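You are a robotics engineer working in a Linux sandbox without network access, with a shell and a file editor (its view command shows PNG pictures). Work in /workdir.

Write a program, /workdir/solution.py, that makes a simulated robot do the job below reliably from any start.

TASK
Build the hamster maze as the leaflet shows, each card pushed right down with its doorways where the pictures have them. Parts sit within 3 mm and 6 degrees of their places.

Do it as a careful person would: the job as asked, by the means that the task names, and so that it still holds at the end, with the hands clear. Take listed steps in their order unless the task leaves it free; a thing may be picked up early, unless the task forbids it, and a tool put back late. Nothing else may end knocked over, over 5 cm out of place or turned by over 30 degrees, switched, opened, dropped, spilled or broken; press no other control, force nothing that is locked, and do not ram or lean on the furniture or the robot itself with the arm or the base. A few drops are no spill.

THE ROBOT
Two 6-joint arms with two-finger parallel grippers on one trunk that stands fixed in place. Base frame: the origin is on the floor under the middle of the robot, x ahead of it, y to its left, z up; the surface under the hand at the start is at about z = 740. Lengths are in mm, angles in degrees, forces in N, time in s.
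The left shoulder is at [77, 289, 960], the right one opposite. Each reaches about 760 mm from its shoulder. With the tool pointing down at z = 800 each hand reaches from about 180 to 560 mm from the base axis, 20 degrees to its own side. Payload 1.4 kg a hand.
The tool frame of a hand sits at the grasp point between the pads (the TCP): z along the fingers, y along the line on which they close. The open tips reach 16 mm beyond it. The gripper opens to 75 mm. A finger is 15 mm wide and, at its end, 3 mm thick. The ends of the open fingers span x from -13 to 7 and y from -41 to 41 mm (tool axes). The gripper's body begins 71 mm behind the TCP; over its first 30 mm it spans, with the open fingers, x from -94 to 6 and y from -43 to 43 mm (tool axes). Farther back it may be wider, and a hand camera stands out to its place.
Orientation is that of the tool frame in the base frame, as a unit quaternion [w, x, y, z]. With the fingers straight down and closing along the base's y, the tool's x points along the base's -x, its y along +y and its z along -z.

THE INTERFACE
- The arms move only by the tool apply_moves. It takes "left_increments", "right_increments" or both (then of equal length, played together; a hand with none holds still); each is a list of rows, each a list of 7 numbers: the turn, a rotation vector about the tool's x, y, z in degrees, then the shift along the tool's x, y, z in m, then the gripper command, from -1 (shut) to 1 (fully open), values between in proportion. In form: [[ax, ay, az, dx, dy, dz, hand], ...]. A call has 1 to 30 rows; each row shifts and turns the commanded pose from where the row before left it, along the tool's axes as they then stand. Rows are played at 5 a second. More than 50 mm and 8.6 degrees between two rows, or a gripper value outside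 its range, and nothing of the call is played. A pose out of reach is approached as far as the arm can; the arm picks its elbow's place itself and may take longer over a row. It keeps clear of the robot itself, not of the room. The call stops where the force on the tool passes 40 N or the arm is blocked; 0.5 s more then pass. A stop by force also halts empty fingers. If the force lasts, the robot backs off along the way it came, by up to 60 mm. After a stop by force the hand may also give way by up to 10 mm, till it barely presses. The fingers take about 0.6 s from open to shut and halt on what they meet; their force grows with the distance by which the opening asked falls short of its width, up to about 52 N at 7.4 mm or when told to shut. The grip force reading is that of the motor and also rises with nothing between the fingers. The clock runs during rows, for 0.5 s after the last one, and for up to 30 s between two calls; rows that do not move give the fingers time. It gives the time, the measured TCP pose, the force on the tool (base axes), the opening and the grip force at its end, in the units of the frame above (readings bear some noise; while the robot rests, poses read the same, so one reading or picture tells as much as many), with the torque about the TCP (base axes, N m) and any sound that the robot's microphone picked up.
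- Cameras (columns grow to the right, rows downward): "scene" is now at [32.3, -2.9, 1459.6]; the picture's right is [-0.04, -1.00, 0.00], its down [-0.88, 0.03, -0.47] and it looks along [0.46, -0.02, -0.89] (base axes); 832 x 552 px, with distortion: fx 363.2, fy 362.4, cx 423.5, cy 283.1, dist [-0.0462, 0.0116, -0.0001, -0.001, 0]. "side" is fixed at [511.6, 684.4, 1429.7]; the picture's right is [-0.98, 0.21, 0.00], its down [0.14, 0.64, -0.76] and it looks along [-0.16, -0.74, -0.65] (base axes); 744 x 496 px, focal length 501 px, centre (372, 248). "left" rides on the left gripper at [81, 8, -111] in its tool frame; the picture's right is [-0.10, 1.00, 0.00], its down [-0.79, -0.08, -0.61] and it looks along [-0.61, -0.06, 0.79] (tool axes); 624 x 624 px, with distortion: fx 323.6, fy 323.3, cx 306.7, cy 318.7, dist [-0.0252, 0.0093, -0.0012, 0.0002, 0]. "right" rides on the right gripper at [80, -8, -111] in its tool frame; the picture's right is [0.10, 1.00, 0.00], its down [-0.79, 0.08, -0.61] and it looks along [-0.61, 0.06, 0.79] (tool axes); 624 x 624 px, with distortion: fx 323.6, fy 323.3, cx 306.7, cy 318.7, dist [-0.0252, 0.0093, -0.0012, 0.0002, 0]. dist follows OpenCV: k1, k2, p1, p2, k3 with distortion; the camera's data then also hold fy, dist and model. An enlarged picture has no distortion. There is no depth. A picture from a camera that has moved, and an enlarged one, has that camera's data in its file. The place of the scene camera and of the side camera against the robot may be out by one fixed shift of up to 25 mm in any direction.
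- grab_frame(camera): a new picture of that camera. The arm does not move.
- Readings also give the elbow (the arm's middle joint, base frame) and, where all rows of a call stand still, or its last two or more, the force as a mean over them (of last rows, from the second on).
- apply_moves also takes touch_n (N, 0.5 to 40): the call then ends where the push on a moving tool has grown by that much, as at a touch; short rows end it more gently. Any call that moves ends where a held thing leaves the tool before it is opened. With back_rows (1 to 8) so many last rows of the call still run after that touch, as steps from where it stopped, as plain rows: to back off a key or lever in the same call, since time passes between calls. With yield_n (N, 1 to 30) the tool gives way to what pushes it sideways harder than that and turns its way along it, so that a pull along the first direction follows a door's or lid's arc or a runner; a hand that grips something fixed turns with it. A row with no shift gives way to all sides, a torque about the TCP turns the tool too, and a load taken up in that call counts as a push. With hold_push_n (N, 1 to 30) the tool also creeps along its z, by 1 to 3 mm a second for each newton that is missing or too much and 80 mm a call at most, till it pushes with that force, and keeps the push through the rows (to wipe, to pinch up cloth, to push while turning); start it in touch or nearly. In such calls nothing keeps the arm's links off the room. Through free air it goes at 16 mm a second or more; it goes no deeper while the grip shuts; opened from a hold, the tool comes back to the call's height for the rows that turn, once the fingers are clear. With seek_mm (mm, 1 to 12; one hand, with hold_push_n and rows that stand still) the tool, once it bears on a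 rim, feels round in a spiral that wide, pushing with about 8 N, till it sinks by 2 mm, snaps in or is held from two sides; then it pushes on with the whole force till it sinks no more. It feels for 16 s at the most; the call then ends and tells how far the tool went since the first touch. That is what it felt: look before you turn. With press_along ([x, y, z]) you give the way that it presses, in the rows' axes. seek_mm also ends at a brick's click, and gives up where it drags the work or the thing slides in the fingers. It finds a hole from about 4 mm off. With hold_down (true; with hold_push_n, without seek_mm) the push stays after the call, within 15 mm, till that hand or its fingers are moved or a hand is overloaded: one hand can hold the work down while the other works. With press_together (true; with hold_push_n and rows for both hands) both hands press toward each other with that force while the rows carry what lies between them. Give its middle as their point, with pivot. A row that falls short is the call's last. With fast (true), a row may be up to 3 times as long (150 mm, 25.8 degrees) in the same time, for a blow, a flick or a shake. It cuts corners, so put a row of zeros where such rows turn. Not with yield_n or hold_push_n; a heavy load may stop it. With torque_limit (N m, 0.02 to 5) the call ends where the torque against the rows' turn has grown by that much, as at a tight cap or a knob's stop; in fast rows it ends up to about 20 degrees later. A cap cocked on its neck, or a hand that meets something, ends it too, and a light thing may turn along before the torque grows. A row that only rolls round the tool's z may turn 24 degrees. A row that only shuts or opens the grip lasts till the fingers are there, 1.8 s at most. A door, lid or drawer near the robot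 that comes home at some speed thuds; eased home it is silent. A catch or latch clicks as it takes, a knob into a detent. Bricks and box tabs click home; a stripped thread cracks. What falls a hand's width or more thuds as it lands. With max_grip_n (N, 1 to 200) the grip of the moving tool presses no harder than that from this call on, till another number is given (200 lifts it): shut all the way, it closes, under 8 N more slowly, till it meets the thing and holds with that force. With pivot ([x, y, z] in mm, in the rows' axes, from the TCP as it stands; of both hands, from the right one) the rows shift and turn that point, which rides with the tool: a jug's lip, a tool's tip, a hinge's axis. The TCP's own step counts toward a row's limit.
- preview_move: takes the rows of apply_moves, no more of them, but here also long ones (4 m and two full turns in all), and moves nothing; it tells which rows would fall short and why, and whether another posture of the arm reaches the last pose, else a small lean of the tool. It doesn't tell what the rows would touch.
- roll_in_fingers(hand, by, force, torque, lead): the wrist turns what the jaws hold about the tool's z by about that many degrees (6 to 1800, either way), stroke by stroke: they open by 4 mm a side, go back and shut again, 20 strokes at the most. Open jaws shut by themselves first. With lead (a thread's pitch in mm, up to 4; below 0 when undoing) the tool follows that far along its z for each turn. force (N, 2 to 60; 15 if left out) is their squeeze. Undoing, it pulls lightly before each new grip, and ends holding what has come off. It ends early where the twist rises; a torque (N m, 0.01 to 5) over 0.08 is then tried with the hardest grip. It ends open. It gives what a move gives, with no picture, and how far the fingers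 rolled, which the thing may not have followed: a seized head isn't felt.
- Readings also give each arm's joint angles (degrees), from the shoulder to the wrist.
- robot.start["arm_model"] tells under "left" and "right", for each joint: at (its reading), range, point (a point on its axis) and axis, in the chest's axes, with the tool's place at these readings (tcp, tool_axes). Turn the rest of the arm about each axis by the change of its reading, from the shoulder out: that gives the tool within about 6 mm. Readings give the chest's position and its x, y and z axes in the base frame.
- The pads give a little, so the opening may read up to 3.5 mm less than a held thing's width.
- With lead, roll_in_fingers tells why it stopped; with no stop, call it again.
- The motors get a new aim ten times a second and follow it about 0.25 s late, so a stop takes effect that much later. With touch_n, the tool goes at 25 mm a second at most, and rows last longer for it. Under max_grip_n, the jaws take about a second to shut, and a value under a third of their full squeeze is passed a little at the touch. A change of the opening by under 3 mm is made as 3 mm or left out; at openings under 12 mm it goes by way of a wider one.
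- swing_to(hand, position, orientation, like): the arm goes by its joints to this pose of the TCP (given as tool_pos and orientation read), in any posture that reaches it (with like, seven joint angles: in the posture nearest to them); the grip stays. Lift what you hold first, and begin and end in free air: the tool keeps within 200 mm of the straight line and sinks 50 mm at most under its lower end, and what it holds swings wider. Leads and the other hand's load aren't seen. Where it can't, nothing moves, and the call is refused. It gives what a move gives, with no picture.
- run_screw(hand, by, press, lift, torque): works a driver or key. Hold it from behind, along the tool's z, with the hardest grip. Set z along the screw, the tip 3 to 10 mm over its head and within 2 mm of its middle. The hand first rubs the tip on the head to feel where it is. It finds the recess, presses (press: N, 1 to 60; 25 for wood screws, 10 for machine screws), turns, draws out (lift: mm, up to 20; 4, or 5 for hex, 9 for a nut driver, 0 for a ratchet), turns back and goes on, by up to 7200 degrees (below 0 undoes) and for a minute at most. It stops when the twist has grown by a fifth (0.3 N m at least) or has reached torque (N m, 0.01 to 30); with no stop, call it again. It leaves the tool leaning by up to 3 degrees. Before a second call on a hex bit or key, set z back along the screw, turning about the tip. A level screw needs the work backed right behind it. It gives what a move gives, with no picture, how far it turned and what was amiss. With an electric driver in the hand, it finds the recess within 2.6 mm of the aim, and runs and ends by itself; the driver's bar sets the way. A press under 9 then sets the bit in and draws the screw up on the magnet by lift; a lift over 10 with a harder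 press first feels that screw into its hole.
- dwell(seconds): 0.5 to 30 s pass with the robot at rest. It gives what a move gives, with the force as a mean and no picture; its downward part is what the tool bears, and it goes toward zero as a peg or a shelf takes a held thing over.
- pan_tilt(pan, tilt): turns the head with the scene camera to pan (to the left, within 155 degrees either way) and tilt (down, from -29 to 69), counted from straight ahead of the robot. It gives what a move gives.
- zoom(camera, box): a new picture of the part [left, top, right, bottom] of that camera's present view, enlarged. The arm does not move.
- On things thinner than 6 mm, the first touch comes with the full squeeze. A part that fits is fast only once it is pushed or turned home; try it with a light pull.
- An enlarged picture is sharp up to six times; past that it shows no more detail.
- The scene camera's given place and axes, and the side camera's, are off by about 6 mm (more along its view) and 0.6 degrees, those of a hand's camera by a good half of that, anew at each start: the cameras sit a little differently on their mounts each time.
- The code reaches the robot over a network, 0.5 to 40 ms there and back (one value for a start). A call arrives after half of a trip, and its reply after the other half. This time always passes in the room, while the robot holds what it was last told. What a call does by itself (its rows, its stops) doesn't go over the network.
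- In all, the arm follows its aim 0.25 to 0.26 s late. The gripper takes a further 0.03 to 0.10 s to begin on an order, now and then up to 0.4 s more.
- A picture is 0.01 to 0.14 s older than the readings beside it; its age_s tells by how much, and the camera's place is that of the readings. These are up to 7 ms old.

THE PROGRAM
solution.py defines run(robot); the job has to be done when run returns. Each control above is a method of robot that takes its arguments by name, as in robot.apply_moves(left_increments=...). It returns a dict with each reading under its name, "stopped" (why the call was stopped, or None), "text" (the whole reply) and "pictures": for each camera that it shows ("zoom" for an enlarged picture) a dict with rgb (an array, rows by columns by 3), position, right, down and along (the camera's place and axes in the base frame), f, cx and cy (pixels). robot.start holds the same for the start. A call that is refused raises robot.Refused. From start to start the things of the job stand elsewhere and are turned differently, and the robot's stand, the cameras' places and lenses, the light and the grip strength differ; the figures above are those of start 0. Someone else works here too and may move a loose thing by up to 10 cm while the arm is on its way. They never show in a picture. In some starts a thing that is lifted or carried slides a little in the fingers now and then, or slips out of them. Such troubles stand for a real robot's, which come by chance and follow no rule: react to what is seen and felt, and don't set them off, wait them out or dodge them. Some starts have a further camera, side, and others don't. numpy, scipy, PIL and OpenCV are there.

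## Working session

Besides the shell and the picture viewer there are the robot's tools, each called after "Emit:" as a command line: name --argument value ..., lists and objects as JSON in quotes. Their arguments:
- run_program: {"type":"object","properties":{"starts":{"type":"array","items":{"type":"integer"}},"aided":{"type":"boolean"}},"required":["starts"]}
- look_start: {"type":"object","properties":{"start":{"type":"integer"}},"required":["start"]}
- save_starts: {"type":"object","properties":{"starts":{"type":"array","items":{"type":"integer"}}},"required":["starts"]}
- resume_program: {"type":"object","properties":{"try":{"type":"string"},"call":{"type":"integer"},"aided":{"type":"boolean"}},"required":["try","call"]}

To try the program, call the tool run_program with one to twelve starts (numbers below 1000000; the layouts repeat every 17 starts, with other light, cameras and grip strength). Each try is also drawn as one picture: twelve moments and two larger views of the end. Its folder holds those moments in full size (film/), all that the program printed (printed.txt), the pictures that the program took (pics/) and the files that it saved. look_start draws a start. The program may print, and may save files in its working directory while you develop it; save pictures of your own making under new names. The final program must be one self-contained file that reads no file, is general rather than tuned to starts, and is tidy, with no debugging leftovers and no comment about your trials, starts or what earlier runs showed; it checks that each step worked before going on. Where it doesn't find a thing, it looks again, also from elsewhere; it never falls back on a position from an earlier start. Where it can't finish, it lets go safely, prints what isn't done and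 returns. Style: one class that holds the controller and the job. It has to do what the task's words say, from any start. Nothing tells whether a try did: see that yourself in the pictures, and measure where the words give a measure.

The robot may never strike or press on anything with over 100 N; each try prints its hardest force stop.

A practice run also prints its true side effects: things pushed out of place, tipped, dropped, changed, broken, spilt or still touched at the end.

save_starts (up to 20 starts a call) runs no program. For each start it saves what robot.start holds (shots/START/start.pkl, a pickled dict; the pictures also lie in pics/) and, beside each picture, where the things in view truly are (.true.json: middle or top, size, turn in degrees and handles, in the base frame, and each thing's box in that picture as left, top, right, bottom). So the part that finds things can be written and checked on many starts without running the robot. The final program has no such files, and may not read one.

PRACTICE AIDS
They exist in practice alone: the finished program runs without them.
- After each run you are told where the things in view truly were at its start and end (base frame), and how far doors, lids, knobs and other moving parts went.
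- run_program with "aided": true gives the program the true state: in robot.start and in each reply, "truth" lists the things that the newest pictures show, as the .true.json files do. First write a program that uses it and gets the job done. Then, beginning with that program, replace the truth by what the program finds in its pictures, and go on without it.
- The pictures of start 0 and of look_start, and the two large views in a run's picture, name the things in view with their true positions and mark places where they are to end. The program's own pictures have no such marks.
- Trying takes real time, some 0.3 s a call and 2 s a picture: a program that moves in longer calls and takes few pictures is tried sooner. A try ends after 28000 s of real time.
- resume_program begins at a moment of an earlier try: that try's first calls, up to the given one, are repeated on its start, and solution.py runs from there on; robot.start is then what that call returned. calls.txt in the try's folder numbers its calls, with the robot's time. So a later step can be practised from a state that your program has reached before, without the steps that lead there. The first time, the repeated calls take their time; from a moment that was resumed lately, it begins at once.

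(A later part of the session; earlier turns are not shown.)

```bash
cd /workdir && wc -l src/*.py && cat build.py && cat dev/hook.py && cat src/a_geometry.py src/b_model.py
```

```text
  141 src/a_geometry.py
  259 src/b_model.py
  317 src/c_vision.py
   78 src/d_arm.py
  200 src/e_parts.py
  165 src/f_class.py
  229 src/g_see.py
  164 src/h_job.py
    4 src/y_run.py
 1557 total
import glob,sys,re
s=''.join(open(f).read() for f in sorted(glob.glob('/workdir/src/[a-y]*_*.py')))
if 'final' in sys.argv: s=''.join(l for l in s.splitlines(True) if not l.rstrip().endswith('#D'))
else: s+=open('/workdir/dev/hook.py').read()
open('/workdir/solution.py','w').write(s);compile(s,'solution.py','exec');print(len(s.splitlines()),'lines')

import pickle,time,traceback,os
np.set_printoptions(precision=2,suppress=True,linewidth=220)
_TC={};MazeBuilder.LIMIT=11;_F=open('log.txt','w');_K=[];_T=[];_t0=time.time()
def _log(self,*a): print('%4d'%getattr(self,'_n',0),*[round(float(x),2) if isinstance(x,(float,np.floating)) else x for x in a],flush=True,file=_F)
def _keep(self,arm,view):
    _K.append(dict(n=self._n,pic=self._p,hand=arm.hand,camera=view.camera,tool=view.tool,width=arm.width,held=arm.held and self.parts.index(arm.held) if False else next((i for i,p in enumerate(self.parts) if p is arm.held),None),hold=arm.hold,poses=[p.pose for p in self.parts],joints=arm.joints,errors=arm.errors,mount=arm.mount))
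def _trace(self,arm,path,start,free,reply):
    _T.append(dict(n=self._n,hand=arm.hand,start=start,goal=path[-1],steps=len(path),end=arm.joints,aim=arm.aim,free=free,friction=arm.friction.copy(),F=reply[arm.hand+'_force']))
MazeBuilder.log=_log;MazeBuilder.keep=_keep;MazeBuilder.trace=_trace
class _Spy:
    def __init__(s,robot): s.r=robot;s.start=robot.start;s.Refused=robot.Refused;MazeBuilder._n=0;MazeBuilder._p=0
    def __getattr__(s,name):
        def call(**kw):
            t=time.time();r=getattr(s.r,name)(**kw);_TC[name]=_TC.get(name,0)+time.time()-t;MazeBuilder._n+=1
            if r['pictures']: MazeBuilder._p+=1
            snd=[l for l in r['text'].split('\n') if 'sound' in l or 'microphone' in l or 'left the' in l]
            if r.get('stopped'): print('STOPPED',MazeBuilder._n,r['stopped'],file=_F)
            if snd: print('SOUND',MazeBuilder._n,snd,file=_F)
            return r
        return call
_run=run
def run(robot):
    try: _run(_Spy(robot))
    except Exception: traceback.print_exc(file=__import__('sys').stdout)
    finally: pickle.dump((_K,_T),open('log.pkl','wb'));print('real',round(time.time()-_t0),'cpu',round(time.process_time()),{k:round(v) for k,v in _TC.items()});print('\n'*0)
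"""Builds the hamster maze of the leaflet with a two-armed robot.

Lengths are in mm and angles in degrees; a pose is a 4 x 4 matrix. The kit's frame lies on the
board under the middle of the maze, x away from the robot, y to its left, z up. The joint readings
miss the true hand by some degrees, so every fine move is aimed by fitting the kit's edges in
the hand's own picture.
"""
import itertools
from types import SimpleNamespace as Bag

import cv2
import numpy as np
from scipy.spatial.transform import Rotation

# ---------------------------------------------------------------- poses


def turn(vector):
    """Rotation matrix of a rotation vector in degrees."""
    return cv2.Rodrigues(np.radians(np.asarray(vector, float)))[0]


def turn_vector(matrix):
    return np.degrees(Rotation.from_matrix(matrix[:3, :3]).as_rotvec())


def pose(position=(0, 0, 0), rotation=None):
    result = np.eye(4)
    result[:3, 3] = position
    if rotation is not None:
        result[:3, :3] = rotation
    return result


def shift(x=0.0, y=0.0, z=0.0):
    return pose((x, y, z))


def spin(axis, angle):
    """Pose turned about the x, y or z axis (0, 1, 2)."""
    c, s = np.cos(np.radians(angle)), np.sin(np.radians(angle))
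    i, j = (axis + 1) % 3, (axis + 2) % 3
    result = np.eye(4)
    result[i, i], result[i, j], result[j, i], result[j, j] = c, -s, s, c
    return result


def inv(frame):
    return pose(-frame[:3, 3] @ frame[:3, :3], frame[:3, :3].T)


def apply(frame, points):
    return np.asarray(points, float) @ frame[:3, :3].T + frame[:3, 3]


def nudge(step):
    """Pose of a six-vector: shift, then rotation vector."""
    return pose(step[:3], turn(step[3:]))


def gap(frame, other):
    """Six-vector that leads from one pose to the other, in the axes of the first."""
    between = inv(frame) @ other
    return np.r_[between[:3, 3], turn_vector(between)]


def blend(frame, other, share):
    return frame @ nudge(gap(frame, other) * share)


def size(vector):
    return float(np.linalg.norm(vector))


def unit(vector):
    return np.asarray(vector, float) / np.maximum(np.linalg.norm(vector, axis=-1, keepdims=True), 1e-9)


def heading(frame):
    return np.degrees(np.arctan2(frame[1, 0], frame[0, 0]))


# ---------------------------------------------------------------- the arms

SIDES = {"left": 1, "right": -1}
DOWN = spin(1, 180)
JOINT_LOW = np.array([-148.0, -88, 2, -88, 2, -118])
JOINT_HIGH = np.array([173.0, 118, 175, 88, 178, 118])
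UPPER_ARM, FOREARM, FOREARM_RISE, WRIST_DROP = 264.0, 245.0, 60.0, 74.0
WRIST = np.array([-44.0, 0, -166.3])


def links(hand, joints):
    """Poses of the six links, each with its origin on its joint, and of the tool."""
    side = SIDES[hand]
    frames = [shift(60, 300 * side, 960) @ spin(2, -side * joints[0])]
    frames.append(frames[-1] @ shift(20) @ spin(1, joints[1]))
    frames.append(frames[-1] @ shift(z=UPPER_ARM) @ spin(1, joints[2] - 90))
    frames.append(frames[-1] @ shift(FOREARM, 0, FOREARM_RISE) @ spin(1, joints[3] - 90))
    frames.append(frames[-1] @ shift(z=-WRIST_DROP) @ spin(0, side * (joints[4] - 90)))
    frames.append(frames[-1] @ spin(2, side * joints[5]))
    frames.append(frames[-1] @ pose(WRIST) @ DOWN)
    return frames


def forward(hand, joints):
    return links(hand, joints)[-1]


def inverse(hand, tool):
    """Joint angles for tool poses (any leading shape) and the reach that is left over, in mm."""
    side = SIDES[hand]
    axes = tool[..., :3, :3] @ DOWN[:3, :3]
    wrist = tool[..., :3, 3] - axes @ WRIST - [60, 300 * side, 960]
    azimuth = np.arctan2(wrist[..., 1], wrist[..., 0])
    c, s = np.cos(azimuth)[..., None], np.sin(azimuth)[..., None]
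    outward = c * axes[..., 0, :] + s * axes[..., 1, :]
    across = c * axes[..., 1, :] - s * axes[..., 0, :]
    pitch = np.arctan2(outward[..., 2], axes[..., 2, 2])
    sway = np.arcsin(np.clip(-across[..., 2], -1, 1))
    roll = np.arctan2(across[..., 0], across[..., 1])
    out = np.hypot(wrist[..., 0], wrist[..., 1]) - 20 + WRIST_DROP * np.sin(pitch)
    up = wrist[..., 2] + WRIST_DROP * np.cos(pitch)
    fore, span = np.hypot(FOREARM, FOREARM_RISE), np.hypot(out, up)
    bend = np.arccos(np.clip((span**2 - UPPER_ARM**2 - fore**2) / (2 * UPPER_ARM * fore), -1, 1))
    shoulder = np.arctan2(out, up) - np.arctan2(fore * np.sin(bend), UPPER_ARM + fore * np.cos(bend))
    elbow = bend + np.arctan2(FOREARM_RISE, FOREARM)
    angles = [-side * azimuth, shoulder, elbow, pitch + np.pi - shoulder - elbow,
              np.pi / 2 + side * sway, side * roll]
    return np.degrees(np.stack(angles, -1)), UPPER_ARM + fore - span


def spare_reach(elbow):
    """Reach that is left at an angle of the elbow, in mm."""
    fore, bend = np.hypot(FOREARM, FOREARM_RISE), np.radians(elbow) - np.arctan2(FOREARM_RISE, FOREARM)
    return np.sign(bend) * (UPPER_ARM + fore - np.sqrt(UPPER_ARM**2 + fore**2 + 2 * UPPER_ARM * fore * np.cos(bend)))


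def reading_pose(reply, hand):
    w, *vector = reply[hand + "_orientation"]
    return pose(reply[hand + "_tool_pos"], Rotation.from_quat([*vector, w]).as_matrix())

# ---------------------------------------------------------------- shapes
# A shape has boxes (middles, axes, halves), which hide and block, and edge samples (points, runs,
# radii), which are looked for in pictures. A sample with a radius lies on a cylinder's outline.


def shape(boxes=(), lines=(), spacing=4.0):
    """boxes: (corner, opposite corner[, pose]); lines: (start, end[, radius])."""
    middles, axes, halves, points, runs, radii = [], [], [], [], [], []
    for low, high, *frame in boxes:
        frame = frame[0] if frame else np.eye(4)
        middles.append(apply(frame, np.add(low, high) / 2))
        axes.append(frame[:3, :3])
        halves.append(np.abs(np.subtract(high, low)) / 2)
    for start, end, *radius in lines:
        run = np.subtract(end, start)
        count = max(1, round(size(run) / spacing))
        points.extend(start + np.outer((np.arange(count) + 0.5) / count, run))
        runs.extend([unit(run)] * count)
        radii.extend((radius or [0]) * count)
    return Bag(middles=np.reshape(middles, (-1, 3)), axes=np.reshape(axes, (-1, 3, 3)),
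               halves=np.reshape(halves, (-1, 3)), points=np.reshape(points, (-1, 3)),
               runs=np.reshape(runs, (-1, 3)), radii=np.array(radii, float))


def moved(frame, body):
    return Bag(middles=apply(frame, body.middles), axes=frame[:3, :3] @ body.axes, halves=body.halves,
               points=apply(frame, body.points), runs=body.runs @ frame[:3, :3].T, radii=body.radii)


def joined(bodies):
    bodies = [shape(), *bodies]
    return Bag(**{key: np.concatenate([vars(body)[key] for body in bodies]) for key in vars(bodies[0])})


def solid(body):
    """A shape without its edges."""
    return Bag(**{**vars(shape()), "middles": body.middles, "axes": body.axes, "halves": body.halves})


def chain(corners):
    return list(zip(corners, corners[1:]))


def rectangle(x0, x1, y0, y1, z):
    return chain([(x0, y0, z), (x1, y0, z), (x1, y1, z), (x0, y1, z), (x0, y0, z)])


def circle(x, y, radius, z, count=24):
    angles = np.linspace(0, 2 * np.pi, count + 1)
    return chain([(x + radius * np.cos(a), y + radius * np.sin(a), z) for a in angles])


def block_lines(low, high):
    (x0, y0, z0), (x1, y1, z1) = low, high
    uprights = [((x, y, z0), (x, y, z1)) for x in (x0, x1) for y in (y0, y1)]
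    return rectangle(x0, x1, y0, y1, z0) + rectangle(x0, x1, y0, y1, z1) + uprights


def blocks(boxes):
    return shape(boxes, [line for box in boxes for line in block_lines(*box)])


def post(x, y, radius, z0, z1):
    """An upright cylinder: boxes within it, and its outline."""
    a, b = radius * np.cos(np.radians(15)), radius * np.sin(np.radians(15))
    boxes = [((-a, -b, z0), (a, b, z1), shift(x, y) @ spin(2, angle)) for angle in range(0, 180, 30)]
    return shape(boxes, [((x, y, z0), (x, y, z1), side * radius) for side in (1, -1)], 3)


FLOOR, WALL_TOP, TABLE = 6.0, 62.0, -17.0
SOCKET = (104.5, -30.0)
RING = (62.0, -93.0)


def maze_shape():
    boxes = [((-114, -127, 0), (114, 127, FLOOR))]
    lines = rectangle(-95.6, 95.6, -126.6, 126.6, WALL_TOP) + rectangle(-91.5, 91.5, -122.4, 122.4, WALL_TOP)
    lines += rectangle(-91, 91, -122, 122, FLOOR) + block_lines(*boxes[0])
    lines += circle(*RING, 19.15, 9.55) + circle(*RING, 16.65, 9.55)
    lines += circle(*SOCKET, 8.2, 33.5, 12) + circle(*SOCKET, 5.6, 33.5, 12)
    rails = []
    for s in (1, -1):
        boxes += [((s * 91, -127, FLOOR), (s * 96, 127, WALL_TOP)), ((-96, s * 122, FLOOR), (96, s * 127, WALL_TOP))]
        lines += rectangle(-10, 10, s * 67, s * 119, 9.55) + rectangle(-6.7, 6.7, s * 70.3, s * 115.7, 9.55)
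        for t in (1, -1):
            ribs = [((s * 91, y + t * 2.35, FLOOR), (s * 85, y + t * 6.45, 55)) for y in (-62, 0, 62)]
            ribs += [((x + t * 2.35, s * 122, FLOOR), (x + t * 6.45, s * 116, 55)) for x in (-31, 31)]
            lines += [line for rib in ribs for line in block_lines(*rib)[8:]]
            for y in (-62, 0, 62):
                lines += rectangle(s * 91, s * 85, y + t * 4.1, y + t * 6.45, 60)
            for x in (-31, 31):
                lines += rectangle(x + t * 4.1, x + t * 6.45, s * 122, s * 116, 60)
            boxes += [(low, (*high[:2], 60)) for low, high in ribs]
            boxes += [((t * 6.7, s * 67, FLOOR), (t * 10, s * 119, 9.55)),
                      ((-10, s * 93 + t * 22.7, FLOOR), (10, s * 93 + t * 26, 9.55)),
                      ((s * 96, t * 25 - s * 93, FLOOR), (s * 101, t * 30 - s * 93, 54))]
            rails.append(((s * 101, t * 19.5 - s * 93, FLOOR), (s * 105, t * 30 - s * 93, 54)))
    return joined([shape(boxes, lines), blocks(rails), post(*SOCKET, 8.2, FLOOR, 33.5)])


def board_shape():
    boxes = []
    for s in (1, -1):
        boxes += [((s * 114.7, -24, 0), (s * 126.5, 24, 9.6)), ((-24, s * 127.7, 0), (24, s * 139.4, 9.6))]
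        boxes += [((-100, y + s * 2.4, 0), (130, y + s * 7.4, 10.5)) for y in (190, 252)]
        boxes += [((-50, y + s * 2.4, 0), (120, y + s * 7.4, 10.5)) for y in (-180, -232, -284)]
        boxes += [((x + s * 2.4, -365, 0), (x + s * 7.4, -325, 10.5)) for x in (0, 75)]
    lines = rectangle(-150, 150, -390, 390, 0) + rectangle(-150, 150, -390, 390, TABLE)
    lines += rectangle(-145, -127, 250, 370, 0) + circle(100, 345, 10.4, 20.2, 12)
    return joined([shape([((-150, -390, TABLE), (150, 390, 0))], lines), blocks(boxes), post(100, 345, 10.4, 0, 20.2)])


def card_shape(half, height, doors=(), top_slits=(), low_slits=()):
    """A card with its origin in the middle of its lower edge, x along it and z up."""
    lower = [[(x - 18, 0)] + [(x - 18 * np.cos(a), 18 + 18 * np.sin(a)) for a in np.linspace(0, np.pi, 13)]
             + [(x + 18, 0)] for x in doors]
    lower += [[(x - 2.5, 0), (x - 2.5, 28.3), (x + 2.5, 28.3), (x + 2.5, 0)] for x in low_slits]
    upper = [[(x + 4, height), (x + 2.5, height - 4), (x + 2.5, 27.5), (x - 2.5, 27.5), (x - 2.5, height - 4),
              (x - 4, height)] for x in sorted(top_slits, reverse=True)]
    corners = [(-half, 0), *sum(sorted(lower), []), (half, 0), (half, height), *sum(upper, []),
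               (-half, height), (-half, 0)]
    lines = [line for y in (-2, 2) for line in chain([(x, y, z) for x, z in corners])]
    lines += [((x, -2, z), (x, 2, z)) for x in (-half, half) for z in (0, height)]
    return shape([((-half, -2, 0), (half, 2, height))], lines)


def hurdle_shape():
    half = [(5, 0), (6, 1.45), (6, 15.5), (4.1, 18)]
    profile = half + [(-y, z) for y, z in half[::-1]] + half[:1]
    lines = [line for x in (-22, 22) for line in chain([(x, y, z) for y, z in profile])]
    lines += [((-22, y, z), (22, y, z)) for y, z in profile[1:]]
    lines += [((x, y, 1.5), (x, y, 15.5)) for y in (-6.05, 6.05) for x in np.arange(-17.5, 18, 7)]
    boxes = [((-22, -y, low), (22, y, high)) for y, low, high in ((6, 1.45, 15.5), (5, 0, 16.8), (4.1, 0, 18))]
    return shape(boxes, lines, 2.5)


def cup_shape(IN=12.0,FL=2.5):
    lines = [line for radius, z in ((15.5, 21), (IN, 21.7), (IN-0.2, FL), (13.6, 0)) for line in circle(0, 0, radius, z, 36)]
    wall = []
    for radius, low, high in ((14.9, 1.5, 8), (15.15, 8, 14.5), (15.4, 14.5, 21)):
        wall += [((IN+0.2, -0.259 * radius, low), (0.966 * radius, 0.259 * radius, high), spin(2, a)) for a in range(0, 360, 30)]
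        lines += [((0, 0, low), (0, 0, high), side * radius) for side in (1, -1)]
    return joined([shape(wall, lines, 3), solid(post(0, 0, 13.8, 0, FL-0.3))])


def flag_shape():
    pennant = shape([((4, -0.5, 92), (22, 0.5, 106)), ((22, -0.5, 97), (40, 0.5, 101))],
                    chain([(4, 0, 112), (40, 0, 99), (4, 0, 86)]), 3)
    return joined([post(0, 0, 4, 0, 115), pennant, shape(lines=circle(0, 0, 4, 0.3, 8))])


def leaflet_shape():
    """The leaflet on its easel as a stair of boxes, with its origin in the middle of its foot."""
    stair = [((152 * share + 1, -210, 0), (195, 210, 265 * (share + 0.05))) for share in np.arange(0, 1, 0.05)]
    return shape(stair + [((-10, -212, 0), (2, 212, 8))], chain([(0, -210, 1), (0, 210, 1), (152, 210, 265), (152, -210, 265), (0, -210, 1)]), 8)


# A finger's outline from its tip upward: z, x of its back, thickness. Its front lies at x = 7.
FINGER = np.array([(16, -5, 2.5), (8, -12, 4), (0, -19, 5.5), (-10, -29, 8.5), (-20, -39, 12), (-28, -48, 15.5),
                   (-35, -57, 19), (-45, -77, 24), (-51, -94, 27), (-68, -94, 27)])
PALM = [((-94, -45, -87), (7, 45, -62)), ((-88, -32, -205), (-10, 32, -87))]
PLATFORM = ((-100, -425, 800), (162, 425, 872))
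CAMERA_MOUNT = [((-14, -10, -128), (72, 10, -118)), ((70, -22, -138), (102, 22, -104))]


def hand_shape(width):
    boxes = [((back, s * width / 2, z0), (7, s * (width / 2 + thick), z1))
             for s in (1, -1) for (z0, _, _), (z1, back, thick) in zip(FINGER, FINGER[1:])]
    return shape(boxes + PALM)


def finger_outline(width):
    """The edges of the fingers that the hand's camera sees against the background."""
    front = [(5.9, 1.7, 15), (5.9, 3.35, 8), (6, 4.65, 0), (7.3, 5, -8), (7.55, 6.3, -16), (7.8, 10.3, -26),
             (7.8, 14.4, -36), (7.8, 18.6, -46)]
    back = [(-4, 0, 15), (-10.3, 0, 8), (-17.7, 0, 0), (-27.9, 0.65, -12), (-38.6, 1.35, -24), (-48, 1.75, -36)]
    tip = [(7, 0.3, 11.1), (7, 0.9, 11.1), (7, 1.5, 11.1)]
    return shape(lines=[line for s in (1, -1) for edge in (front, back, tip)
                        for line in chain([(x, s * (width / 2 + y), z) for x, y, z in edge])], spacing=2)


def finger_points(width):
    """Points along the edges of the fingers, in the tool's frame."""
    lines = []
    for s in (1, -1):
        rings = [[(x, s * (width / 2 + depth), z) for x, depth in ((7, 0), (7, thick), (back, thick), (back, 0), (7, 0))]
                 for z, back, thick in FINGER]
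        lines += [line for rail in list(zip(*rings))[:4] for line in chain(rail)]
        lines += chain(rings[0]) + [(ring[1], ring[2]) for ring in rings[1:-1:2]]
    return shape(lines=lines, spacing=6).points


def palm_points():
    """Points on the rest of the hand."""
    lines = [line for box in PALM + CAMERA_MOUNT for line in block_lines(*box)]
    lines += [((-94, y, -62), (7, y, -62)) for y in (-22, 0, 22)] + [((7, 0, -62), (7, 0, -118)), ((0, 0, -118), (102, 0, -104))]
    return shape(lines=lines, spacing=14).points


def arm_shape(hand, joints):
    frames = links(hand, joints)
    return shape([((-50, -50, -40), (50, 50, 310), frames[1]), ((-40, -45, -10), (290, 45, 105), frames[2]),
                  ((-45, -45, -110), (75, 45, 40), frames[3])] + [(*box, frames[6]) for box in CAMERA_MOUNT])


def distances(points, body):
    """Distance of each point from the nearest box of a shape."""
    over = np.abs(np.einsum("...ni,nij->...nj", points[..., None, :] - body.middles, body.axes)) - body.halves
    return np.linalg.norm(np.maximum(over, 0), axis=-1).min(-1)


def corners_of(body):
    signs = np.array(list(itertools.product((-1, 1), repeat=3)))
    return body.middles[:, None] + np.einsum("nij,nkj->nki", body.axes, signs * body.halves[:, None])


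RELIEF_LOW, RELIEF_SIZE = np.array([-620, -800]), (1100, 1650)


def relief_of(body):
    """Height map of a shape over the table, a cell to the mm; keyed by how far it has been widened."""
    heights = np.full(RELIEF_SIZE, TABLE, np.float32)
    for corners in sorted(corners_of(body), key=lambda box: box[:, 2].max()):
        outline = cv2.convexHull(np.round((corners[:, :2] - RELIEF_LOW)[:, ::-1] * 16).astype(np.int32))
        cv2.fillConvexPoly(heights, outline, max(TABLE, corners[:, 2].max()), shift=4)
    return {0: heights}


def headroom(relief, points, wide):
    """How far points lie above all that stands, with that made so many mm wider (or narrower)."""
    if wide not in relief:
        disc = cv2.getStructuringElement(cv2.MORPH_ELLIPSE, (2 * abs(wide) + 1,) * 2)
        relief[wide] = (cv2.dilate if wide > 0 else cv2.erode)(relief[0], disc)
    row, column = (np.clip(points[..., k] - RELIEF_LOW[k] + 0.5, 0, RELIEF_SIZE[k] - 1).astype(np.intp) for k in (0, 1))
    return points[..., 2] - relief[wide][row, column]


def carried(frames, points):
    """Points as each of many poses carries them."""
    return points @ np.swapaxes(frames[..., :3, :3], -1, -2) + frames[..., None, :3, 3]


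def hidden(eye, points, body, grow=-0.15):
    """Which points a shape hides from the eye."""
    result = np.zeros(len(points), bool)
    if not len(points):
        return result
    rays, ahead = (points - eye).T, unit(points.mean(0) - eye)
    cone = np.arccos(np.clip(unit(rays.T) @ ahead, -1, 1)).max()
    share = (np.linalg.norm(body.halves, axis=1) + 2 * abs(grow)) / np.linalg.norm(body.middles - eye, axis=1)
    near = (share > 1) | (np.arccos(np.clip(unit(body.middles - eye) @ ahead, -1, 1)) < cone + np.arcsin(share.clip(0, 1)))
    with np.errstate(divide="ignore", invalid="ignore"):
        for middle, axes, half in zip(body.middles[near], body.axes[near], body.halves[near] + grow):
            origin, slope = ((eye - middle) @ axes)[:, None], 1 / (axes.T @ rays)
            first, second = (-half[:, None] - origin) * slope, (half[:, None] - origin) * slope
            enter, leave = np.minimum(first, second).max(0), np.maximum(first, second).min(0)
            result |= (enter < leave) & (enter < 1) & (leave > 0)
    return result
```

```bash
cd /workdir && cat src/c_vision.py src/d_arm.py
```

```text
# ---------------------------------------------------------------- pictures


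def make_view(picture):
    """A picture with its lens; camera is the camera's pose, and screen what stands in its way."""
    left, _, right = np.linalg.svd(np.transpose([picture["right"], picture["down"], picture["along"]]))
    rgb = np.asarray(picture["rgb"], np.float32)
    camera = pose(picture["position"], left @ right)
    return Bag(rgb=rgb, smooth=cv2.GaussianBlur(rgb, (0, 0), 0.7), camera=camera, given=camera,
               focal=np.array([picture["f"], picture.get("fy", picture["f"])]), screen=shape(), maps={},
               centre=np.array([picture["cx"], picture["cy"]]) - 0.5, lens=np.array(picture.get("dist", [0] * 5), float))


def pixels(view, local):
    """Pixels of points given in the camera's axes."""
    depth = np.maximum(local[..., 2], 1e-3)
    x, y = np.clip(local[..., 0] / depth, -2, 2), np.clip(local[..., 1] / depth, -2, 2)
    k1, k2, p1, p2, k3 = view.lens
    r = x * x + y * y
    gain = 1 + r * (k1 + r * (k2 + r * k3))
    bent = [x * gain + 2 * p1 * x * y + p2 * (r + 2 * x * x), y * gain + p1 * (r + 2 * y * y) + 2 * p2 * x * y]
    return np.stack(bent, -1) * view.focal + view.centre


def project(view, points):
    return pixels(view, apply(inv(view.camera), points))


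def rays(view, spots):
    matrix = np.array([[view.focal[0], 0, view.centre[0]], [0, view.focal[1], view.centre[1]], [0, 0, 1]])
    flat = cv2.undistortPoints(np.reshape(spots, (-1, 1, 2)).astype(float), matrix, view.lens)[:, 0]
    return unit(np.c_[flat, np.ones(len(flat))] @ view.camera[:3, :3].T)


def on_level(view, spots, z):
    """Where the rays through pixels meet a level plane."""
    eye, along = view.camera[:3, 3], rays(view, spots)
    return eye + along * ((z - eye[2]) / np.minimum(along[:, 2], -1e-3))[:, None]


def within(view, spots, margin=4):
    return ((spots > margin) & (spots < np.array(view.rgb.shape[1::-1]) - 1 - margin)).all(-1)


def sample(image, spots):
    """Values of an image between its pixels."""
    flat = spots.reshape(-1, 2).astype(np.float32)
    padded = np.resize(flat, (len(flat) // 1024 + 1, 1024, 2))
    values = cv2.remap(image, padded, None, cv2.INTER_LINEAR, borderMode=cv2.BORDER_REPLICATE)
    return values.reshape(-1, *image.shape[2:])[:len(flat)].reshape(spots.shape[:-1] + image.shape[2:])


def in_sight(view, body, frame, limit=1500):
    """Edge samples of a shape at a pose that the view shows: points and runs in the shape's frame."""
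    eye = apply(inv(frame), view.camera[:3, 3])
    sight = unit(body.points - eye)
    across = np.cross(body.runs, sight)
    points = body.points + unit(across) * body.radii[:, None]
    chosen = np.nonzero(within(view, project(view, apply(frame, points))) & (np.linalg.norm(across, axis=1) > 0.2))[0]
    chosen = chosen[~hidden(view.camera[:3, 3], apply(frame, points[chosen]), view.screen, 0)]
    chosen = chosen[~hidden(eye, points[chosen], body)]
    if len(chosen) > limit:
        chosen = chosen[np.linspace(0, len(chosen) - 1, limit).astype(int)]
    return points[chosen], body.runs[chosen]


def traces(view, frame, points, runs):
    """Pixels of edge samples, and the normals of their edges in the picture."""
    spots = project(view, apply(frame, points))
    along = unit(project(view, apply(frame, points + runs * 0.5)) - spots)
    return spots, along[:, ::-1] * [1, -1]


def find_steps(view, spots, normals, reach):
    """Offsets along the normals to the likeliest step in colour, and how clear each is (0 to 1)."""
    offsets = np.arange(-np.ceil(reach) - 2, np.ceil(reach) + 2.1, 0.5 if reach < 5 else 1)
    step = offsets[1] - offsets[0]
    grid = (spots[:, None, None] + normals[:, None, None] * offsets[:, None, None]
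            + (normals[:, ::-1] * [1, -1])[:, None, None] * np.arange(-2, 3)[:, None])
    profile = sample(view.smooth, grid).mean(2)
    span = round(1 / step)
    change = profile[:, 2 * span:] - profile[:, :-2 * span]
    level = (profile[:, 2 * span:] + profile[:, :-2 * span]).mean(2) / 2
    strength = np.linalg.norm(change, axis=2) / np.sqrt(level + 15)
    offsets = offsets[span + 1:-span - 1]
    before, here, after = strength[:, :-2], strength[:, 1:-1], strength[:, 2:]
    peaks = (here > before) & (here >= after) & (np.abs(offsets) <= reach)
    clear = peaks * np.clip((here - 0.5) / 2.5, 0, 1)
    best = np.argmax(clear * here**0.3 * np.exp(-(offsets / reach)**2), 1)
    rows = np.arange(len(spots))
    before, here, after = before[rows, best], here[rows, best], after[rows, best]
    fine = np.clip((before - after) / (2 * (before + after - 2 * here) - 1e-9), -0.5, 0.5)
    return offsets[best] + fine * step, clear[rows, best]


def fit_edges(views, body, start, spread, reaches, pivot=(0, 0, 0), limit=1500):
    """Fit a shape's pose to the edges in pictures.

    spread is the doubt about the starting pose (three shifts, three turns about the pivot, in the shape's
    axes), and reaches are the search widths in pixels, round by round. Gives the pose, the share and
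    number of edge samples that were found in place, and the doubt that is left.
    """
    anchor, step = start @ pose(pivot), np.zeros(6)
    prior = np.diag(1 / np.square(spread))
    frame, seen, last = start, [], np.full(6, np.inf)
    for reach in reaches:
        if np.abs(step - last).max() > 1:
            seen, last = [in_sight(view, body, frame, limit) for view in views], step.copy()
        slopes, misses, weights = [np.zeros((0, 6))], [np.zeros(0)], [np.zeros(0)]
        trials = [anchor @ nudge(step + 0.01 * axis) @ inv(pose(pivot)) for axis in np.eye(6)]
        for view, (points, runs) in zip(views, seen):
            if len(points):
                spots, normals = traces(view, frame, points, runs)
                offsets, clear = find_steps(view, spots, normals, reach)
                moves = np.array([project(view, apply(trial, points)) - spots for trial in trials])
                slopes.append(np.einsum("knj,nj->nk", moves, normals) / 0.01)
                misses.append(offsets)
                weights.append(clear)
        slopes, misses, weights = np.vstack(slopes), np.concatenate(misses), np.concatenate(weights)
        change, scale = np.zeros(6), max(0.5, reach / 4)
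        for width in (3 * scale, 2 * scale, scale, scale):
            trust = weights / (1 + ((misses - slopes @ change) / width)**2)**2 / (2 * scale)**2
            normal = slopes.T @ (slopes * trust[:, None]) + prior
            change = np.linalg.solve(normal, slopes.T @ (trust * misses) - prior @ step)
        step = step + change
        frame = anchor @ nudge(step) @ inv(pose(pivot))
    found = np.minimum(1, 2 * weights) * (np.abs(misses - slopes @ change) < 1)
    return Bag(pose=frame, share=found.sum() / max(1, len(found)), count=found.sum(), step=step,
               doubt=np.sqrt(np.diag(np.linalg.inv(normal))))


def edge_maps(view, width):
    """For six directions of the normal, how near each pixel lies to such an edge (1 on it)."""
    if width in view.maps:
        return view.maps[width]
    dx, dy = (cv2.Sobel(view.smooth, cv2.CV_32F, *order) / 4 for order in ((1, 0), (0, 1)))
    xx, xy, yy = (cv2.blur((a * b).sum(2), (5, 5)) for a, b in ((dx, dx), (dx, dy), (dy, dy)))
    direction = np.arctan2(2 * xy, xx - yy) / 2
    strong = np.hypot(2 * xy, xx - yy) / (view.smooth.mean(2) + 15) > 4
    maps = []
    for k in range(6):
        aligned = np.cos(2 * (direction - k * np.pi / 6)) > 0.6
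        distance = cv2.distanceTransform((~(strong & aligned)).astype(np.uint8), cv2.DIST_L2, 3)
        maps.append(np.exp(-(np.minimum(distance, 50) / width)**2))
    view.maps[width] = np.array(maps)
    return view.maps[width]


def edge_scores(view, body, start, trials, width):
    """How well a shape's edges meet the picture's at each of many poses near a start (0 to 1)."""
    points, runs = in_sight(view, body, start, 350)
    if len(points) < 10:
        return np.zeros(len(trials))
    normals = traces(view, start, points, runs)[1]
    bins = np.round(np.arctan2(normals[:, 1], normals[:, 0]) / (np.pi / 6)).astype(int) % 6
    spots = pixels(view, carried(inv(view.camera) @ np.asarray(trials), points))
    inside = within(view, spots, 0)
    column, row = np.moveaxis(np.where(inside[..., None], np.round(spots), 0).astype(int), -1, 0)
    return np.where(inside, edge_maps(view, width)[bins, row, column], 0.3).mean(1)


def board_green(rgb):
    red, green, blue = np.moveaxis(rgb + 4, -1, 0)
    return (green > 1.04 * red) & (green > 0.98 * blue) & (blue > 0.55 * green) & (green < 2 * red) & (green > 25)


def plan_view(view, mask, z, low, high, cell):
    """A mask as it falls on a level plane, between two corners; rows run along x and columns along y."""
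    x, y = np.meshgrid(*(np.arange(a, b, cell) for a, b in zip(low, high)), indexing="ij")
    spots = project(view, np.stack([x, y, np.full(x.shape, z)], -1))
    return np.where(within(view, spots), sample(mask.astype(np.float32), spots), 0).astype(np.float32)


def board_poses(view, z):
    """Likely poses of the board in a picture, from its green around the maze."""
    cell, low = 6, (-100, -900)
    green = plan_view(view, board_green(view.smooth), z, low, (1100, 900), cell)
    x, y = np.meshgrid(np.arange(-330, 331, cell), np.arange(-480, 481, cell), indexing="ij")
    found = []
    for angle in range(-24, 25, 2):
        u, v = np.abs(np.moveaxis(apply(spin(2, -angle), np.stack([x, y, 0 * x], -1)), -1, 0)[:2])
        pattern = np.where((u < 150) & (v < 390), 1, -1.0 * ((u < 190) & (v < 430))) - 2 * ((u < 110) & (v < 120))
        _, score, _, (column, row) = cv2.minMaxLoc(cv2.matchTemplate(green, pattern.astype(np.float32), cv2.TM_CCORR))
        found.append((-score, angle, low[0] + 330 + row * cell, low[1] + 480 + column * cell))
    return [shift(x, y, z) @ spin(2, angle) for _, angle, x, y in sorted(found)[:3]]


def search(view, body, start, trials, spread, width, pivot=(0, 0, 0), enough=0.75, count=4):
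    """Fit a shape from the best few trial poses that differ; gives the best fit."""
    fits, tried = [], []
    for trial in np.asarray(trials)[np.argsort(-edge_scores(view, body, start, trials, width))]:
        if all(np.abs(gap(trial, other) / spread).max() > 0.5 for other in tried):
            tried.append(trial)
            fits.append(fit_edges([view], body, trial, spread, [2.5 * width, 1.5 * width, 5, 3, 2, 2], pivot, 800))
            if len(fits) == count or fits[-1].share > enough:
                break
    return max(fits, key=lambda fit: fit.share)


def fit_kit(view, kit, pivot, doubt):
    """The kit's pose in a hand's picture, given the doubt about the hand; a weak fit is tried again from round about."""
    spread = np.repeat([2 + 2 * doubt[:3].max(), 0.6 + 2 * doubt[3:].max()], 3)
    fits = [fit_edges([view], kit, np.eye(4), spread, [10, 6, 4, 3, 2, 2], pivot)]
    if fits[0].share < 0.78:
        span = np.clip(3 * doubt[3:].max(), 2.5, 8)
        eye, turns = view.camera, np.linspace(-span, span, 13)
        trials = [eye @ nudge(np.array([0, 0, 0, *angles])) @ inv(eye) for angles in itertools.product(turns, turns, turns[::2])]
        fits.append(search(view, kit, np.eye(4), trials, np.maximum(spread, [8, 8, 8, 2, 2, 2]), 5, pivot, 0.78, 5))
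    for step in np.vstack([np.eye(3), -np.eye(3)]) * 4:
        best = max(fits, key=lambda fit: fit.share)
        if best.share < 0.78:
            fits.append(fit_edges([view], kit, pose(step) @ best.pose, spread + 2, [6, 5, 4, 3, 2, 2], pivot))
    return max(fits, key=lambda fit: fit.share)


def scale_at(view, point):
    """Pixels to the mm at a point."""
    return view.focal[0] / max(40, apply(inv(view.camera), point)[2])


def cup_purple(view):
    red, green, blue = np.moveaxis(view.smooth + 4, -1, 0)
    return ((red > 1.2 * green) & (blue > 1.15 * green) & (blue > 0.62 * red) & (red > 24)).astype(np.float32)


def hurdle_paint(view):
    """The hurdles' orange (2) and their white (1), which is bluer than what lies round it."""
    red, green, blue = np.moveaxis(view.smooth + 4, -1, 0)
    span = min(151, int(30 * scale_at(view, on_level(view, np.array(red.shape[::-1]) / 2, 0)[0])) | 1)
    around = cv2.morphologyEx(blue, cv2.MORPH_OPEN, np.ones((span, span), np.uint8))
    white = (blue > 1.25 * around) & (blue > 0.66 * red) & (red > 0.95 * green) & (blue > 60) & (green > 0.8 * blue)
    return np.maximum(white, 2 * ((red > 1.85 * green) & (green > 1.2 * blue) & (red > 50))).astype(np.float32)


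def sightings(view, paint, painted, low, high, count):
    """Points between two corners where the view shows the most of a paint that no known painted thing accounts for."""
    cell, level, eye = 2, 9, view.camera[:3, 3]
    plan = cv2.morphologyEx(plan_view(view, paint, level, low, high, cell), cv2.MORPH_OPEN, np.ones((2, 2), np.uint8))
    cells = np.argwhere(plan > 0)
    points = np.c_[cells * cell + low, np.full(len(cells), level)]
    on_board, on_table = (eye + (points - eye) * (z - eye[2]) / (level - eye[2]) for z in (0, TABLE))
    on_label = (np.abs(on_board[:, :2] - [-136, 310]) < [13, 64]).all(1)
    plan[tuple(cells[on_label].T)] *= np.where(plan[tuple(cells[on_label].T)] > 1.2, 1, 0.15)
    plan[tuple(cells[hidden(eye, points, view.screen, 2) | hidden(eye, on_table, painted, 3)].T)] = 0
    density, found = cv2.GaussianBlur(plan, (0, 0), 9 / cell), []
    while len(found) < count and density.max() > 0.1:
        row, column = np.unravel_index(density.argmax(), density.shape)
        found.append(np.array([low[0] + row * cell, low[1] + column * cell, level]))
        cv2.circle(density, (int(column), int(row)), 26 // cell, 0, -1)
    return found


def paint_cover(view, paint, points):
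    """Share of a thing's inner points that show its paint, for each of many poses."""
    spots = project(view, points)
    return np.where(within(view, spots, 0), np.minimum(1, sample(paint, spots)), 0.3).mean(-1)


def can_rest(part, frames, relief, give):
    """At which of some poses a part would stay: not sunk into anything, and borne all round its middle."""
    points = carried(frames, part.skin)
    result = headroom(relief, points, -3).min(1) > -give
    touching = headroom(relief, points[result], 3) < give
    around = np.array([spin(2, angle)[:3, 0] for angle in range(0, 360, 45)]).T
    spans = (points[result] - carried(frames[result], part.middle[None])) @ around
    result[result] = np.where(touching[..., None], spans, -9).max(1).min(1) > -1
    return result


def locate(view, part, paint, point, relief):
    """The pose of a loose part that is seen about a point, from all the ways in which it can rest there."""
    spot, scale, trials = project(view, point), scale_at(view, point), []
    grid = np.array([shift(x, y) for x in range(-14, 15, 2) for y in range(-14, 15, 2)])
    for rest, level in itertools.product(part.rests, (TABLE, 0, FLOOR)):
        start = pose(on_level(view, spot, level - apply(rest, part.skin)[:, 2].min())[0]) @ rest
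        borne = part.skin[apply(rest, part.skin)[:, 2].argmin()] if leaning(rest) else part.middle
        below = carried(grid @ start, borne[None])[:, 0] * [1, 1, 0] + [0, 0, level]
        frames = (grid @ start)[(headroom(relief, below, 3) < 1) & (headroom(relief, below, -3) > -1)]
        frames = frames[can_rest(part, frames, relief, 2)] if len(frames) else frames
        if len(frames):
            scores = edge_scores(view, part.shape, start, frames, round(1 + 1.2 * scale))
            scores += 0.5 * paint_cover(view, paint, carried(frames, part.core))
            trials.append((scores.max() - 0.1 * leaning(rest), frames[scores.argmax()]))
    fits, tried = [], []
    for _, trial in sorted(trials, key=lambda trial: -trial[0]):
        if len(fits) < 12 and all(unlike(part, trial, other) > 9 for other in tried):
            tried.append(trial)
            fits.append(refine(view, part, paint, trial, 3))
            fits[-1].score -= 0.2 * (not can_rest(part, fits[-1].pose[None], relief, 2.5)[0])
    fits.sort(key=lambda fit: -fit.score)  #D
    if fits: fits[0].rivals = [(round(float(f.score), 2), round(float(np.degrees(np.arccos(f.pose[2, 2]))))) for f in fits[1:] if unlike(part, f.pose, fits[0].pose) > 6][:2]  #D
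    return max(fits, key=lambda fit: fit.score, default=None)


def leaning(frame):
    """Whether a pose has none of its axes upright."""
    return np.abs(frame[2, :3]).max() < np.cos(np.radians(6))


def unlike(part, frame, other):
    """The most by which a part's points differ between two poses, in mm."""
    return np.linalg.norm(carried(frame @ part.twins, part.skin) - apply(other, part.skin), axis=-1).max(1).min()


def refine(view, part, paint, start, doubt):
    """Fit a loose part near a pose; one that lies flat stays so. The score also counts its paint."""
    middle = pose(apply(start, part.middle))
    body, scale = moved(inv(middle) @ start, part.shape), scale_at(view, middle[:3, 3])
    spread = np.array([1, 1, 1, 3, 3, 3] if leaning(start) else [1, 1, 0.02, 0.05, 0.05, 3]) * doubt
    fit = fit_edges([view], body, middle, spread, np.maximum(2, np.array([1.2, 0.8, 0.5, 0.3, 0.2, 0.2]) * doubt * scale))
    fit.pose = fit.pose @ inv(middle) @ start
    core = apply(fit.pose, part.core)
    core = core[~hidden(view.camera[:3, 3], core, view.screen)]
    fit.cover = paint_cover(view, paint, core) if len(core) else 0
    fit.score = fit.share * fit.count / (fit.count + 12) + 0.3 * fit.cover - 0.1 * leaning(fit.pose)
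    return fit

# ---------------------------------------------------------------- what the readings miss
# An arm's errors: its mount (6), joint offsets (6), sag (6), play (6) and a local rest at the tool (6).

STIFFNESS = np.array([1.0, 1.0, 1.0, 0.12, 0.12, 0.12])
FRICTION = np.array([0.4, 1.5, 1.2, 1.6, 1.15, 0.75])
SCATTER = np.array([0.05, 0.3, 0.22, 0.15, 0.15, 0.12])
PLAY = np.array([0.2, 0.05, 0.02, 0.08, 0.17, 0.07])
SAG = np.array([0, 0.05, 0.02, 0.5, 0.3, 0])
POISED, PARKED = np.array([-8.0, -12, 112, 68, 90, -8]), np.array([0.0, -10, 80, 45, 90, 0])
LOCAL_DOUBT = np.array([0.6, 0.6, 0.6, 0.17, 0.17, 0.17])
ERROR_DOUBT = np.r_[[9] * 3, [1.2] * 3, [2.5] * 6, SAG * 0.6, PLAY * 0.5, LOCAL_DOUBT]


def new_arm(hand):
    return Bag(hand=hand, base=np.eye(4), errors=np.r_[np.zeros(12), SAG, np.zeros(12)],
               covariance=np.diag(ERROR_DOUBT**2), friction=np.array([-FRICTION, FRICTION]), slack=np.zeros(6),
               joints=None, aim=None, width=75.0, grip=1.0, mount=None, seen_at=np.zeros(6), held=None, hold=None)


def weight_torques(hand, joints):
    """Torque of the arm's own weight on each joint, in N m."""
    angles = np.radians(np.moveaxis(joints, -1, 0))
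    fore, pitch = angles[1] + angles[2], angles[1] + angles[2] + angles[3]
    wrist = (1.05 + 0.52 * np.sin(angles[4])) * np.sin(pitch)
    elbow = 4.95 * np.sin(fore) - 1.44 * np.cos(fore) + wrist
    sway = -0.52 * np.cos(angles[4]) * np.cos(pitch)
    return np.stack([0 * fore, 8.5 * np.sin(angles[1]) + elbow, elbow, wrist, sway, 0 * fore], -1)


def joint_errors(arm, joints, errors):
    return errors[6:12] + errors[12:18] * weight_torques(arm.hand, joints) + errors[18:24] * arm.slack


def arm_mount(arm, errors):
    shoulder = shift(60, 300 * SIDES[arm.hand], 960)
    return arm.base @ shoulder @ nudge(errors[:6]) @ inv(shoulder)


def tool_at(arm, joints=None, errors=None):
    """True pose of the tool in the kit's frame, by default as the arm stands."""
    joints, errors = arm.joints if joints is None else joints, arm.errors if errors is None else errors
    return arm_mount(arm, errors) @ forward(arm.hand, joints + joint_errors(arm, joints, errors)) @ nudge(errors[24:])


def joints_for(arm, tools):
    """Joint readings that bring the tool to true poses, and the leeway there (mm; a degree counts as 2)."""
    true, reach = inverse(arm.hand, inv(arm_mount(arm, arm.errors)) @ tools @ inv(nudge(arm.errors[24:])))
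    joints = true - joint_errors(arm, true - joint_errors(arm, true, arm.errors), arm.errors)
    limits = np.minimum(np.minimum(joints, true) - JOINT_LOW, JOINT_HIGH - np.maximum(joints, true)).min(-1)
    return joints, np.minimum(np.minimum(reach, spare_reach(joints[..., 2])), 2 * limits)


def slopes_of(function, values):
    """How a pose changes, in its own axes, with each of the values that it is made from."""
    here = function(values)
    return np.transpose([gap(here, function(values + 0.01 * axis)) / 0.01 for axis in np.eye(len(values))])


def foresee(arm):
    """Let the local rest fade with the way gone since the last look; gives slopes and doubt of the tool's pose."""
    kept = 0.9 * np.exp(-size(arm.joints - arm.seen_at) / 15)
    fade = np.r_[np.ones(24), [kept] * 6]
    arm.errors, arm.seen_at = arm.errors * fade, arm.joints
    arm.covariance = arm.covariance * np.outer(fade, fade) + np.diag((1 - fade**2) * ERROR_DOUBT**2)
    slopes = slopes_of(lambda errors: tool_at(arm, errors=errors), arm.errors)
    return slopes @ arm.covariance @ slopes.T


def learn(arm, tool, doubt):
    """Kalman step of an arm's errors toward a tool pose that a picture has shown."""
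    errors = arm.errors
    for _ in range(2):
        slopes = slopes_of(lambda values: tool_at(arm, errors=values), errors)
        miss = gap(tool_at(arm, errors=errors), tool) + slopes @ (errors - arm.errors)
        gain = arm.covariance @ slopes.T @ np.linalg.inv(slopes @ arm.covariance @ slopes.T + np.diag(doubt**2))
        errors = arm.errors + gain @ miss
    arm.errors, arm.covariance = errors, arm.covariance - gain @ slopes @ arm.covariance
```

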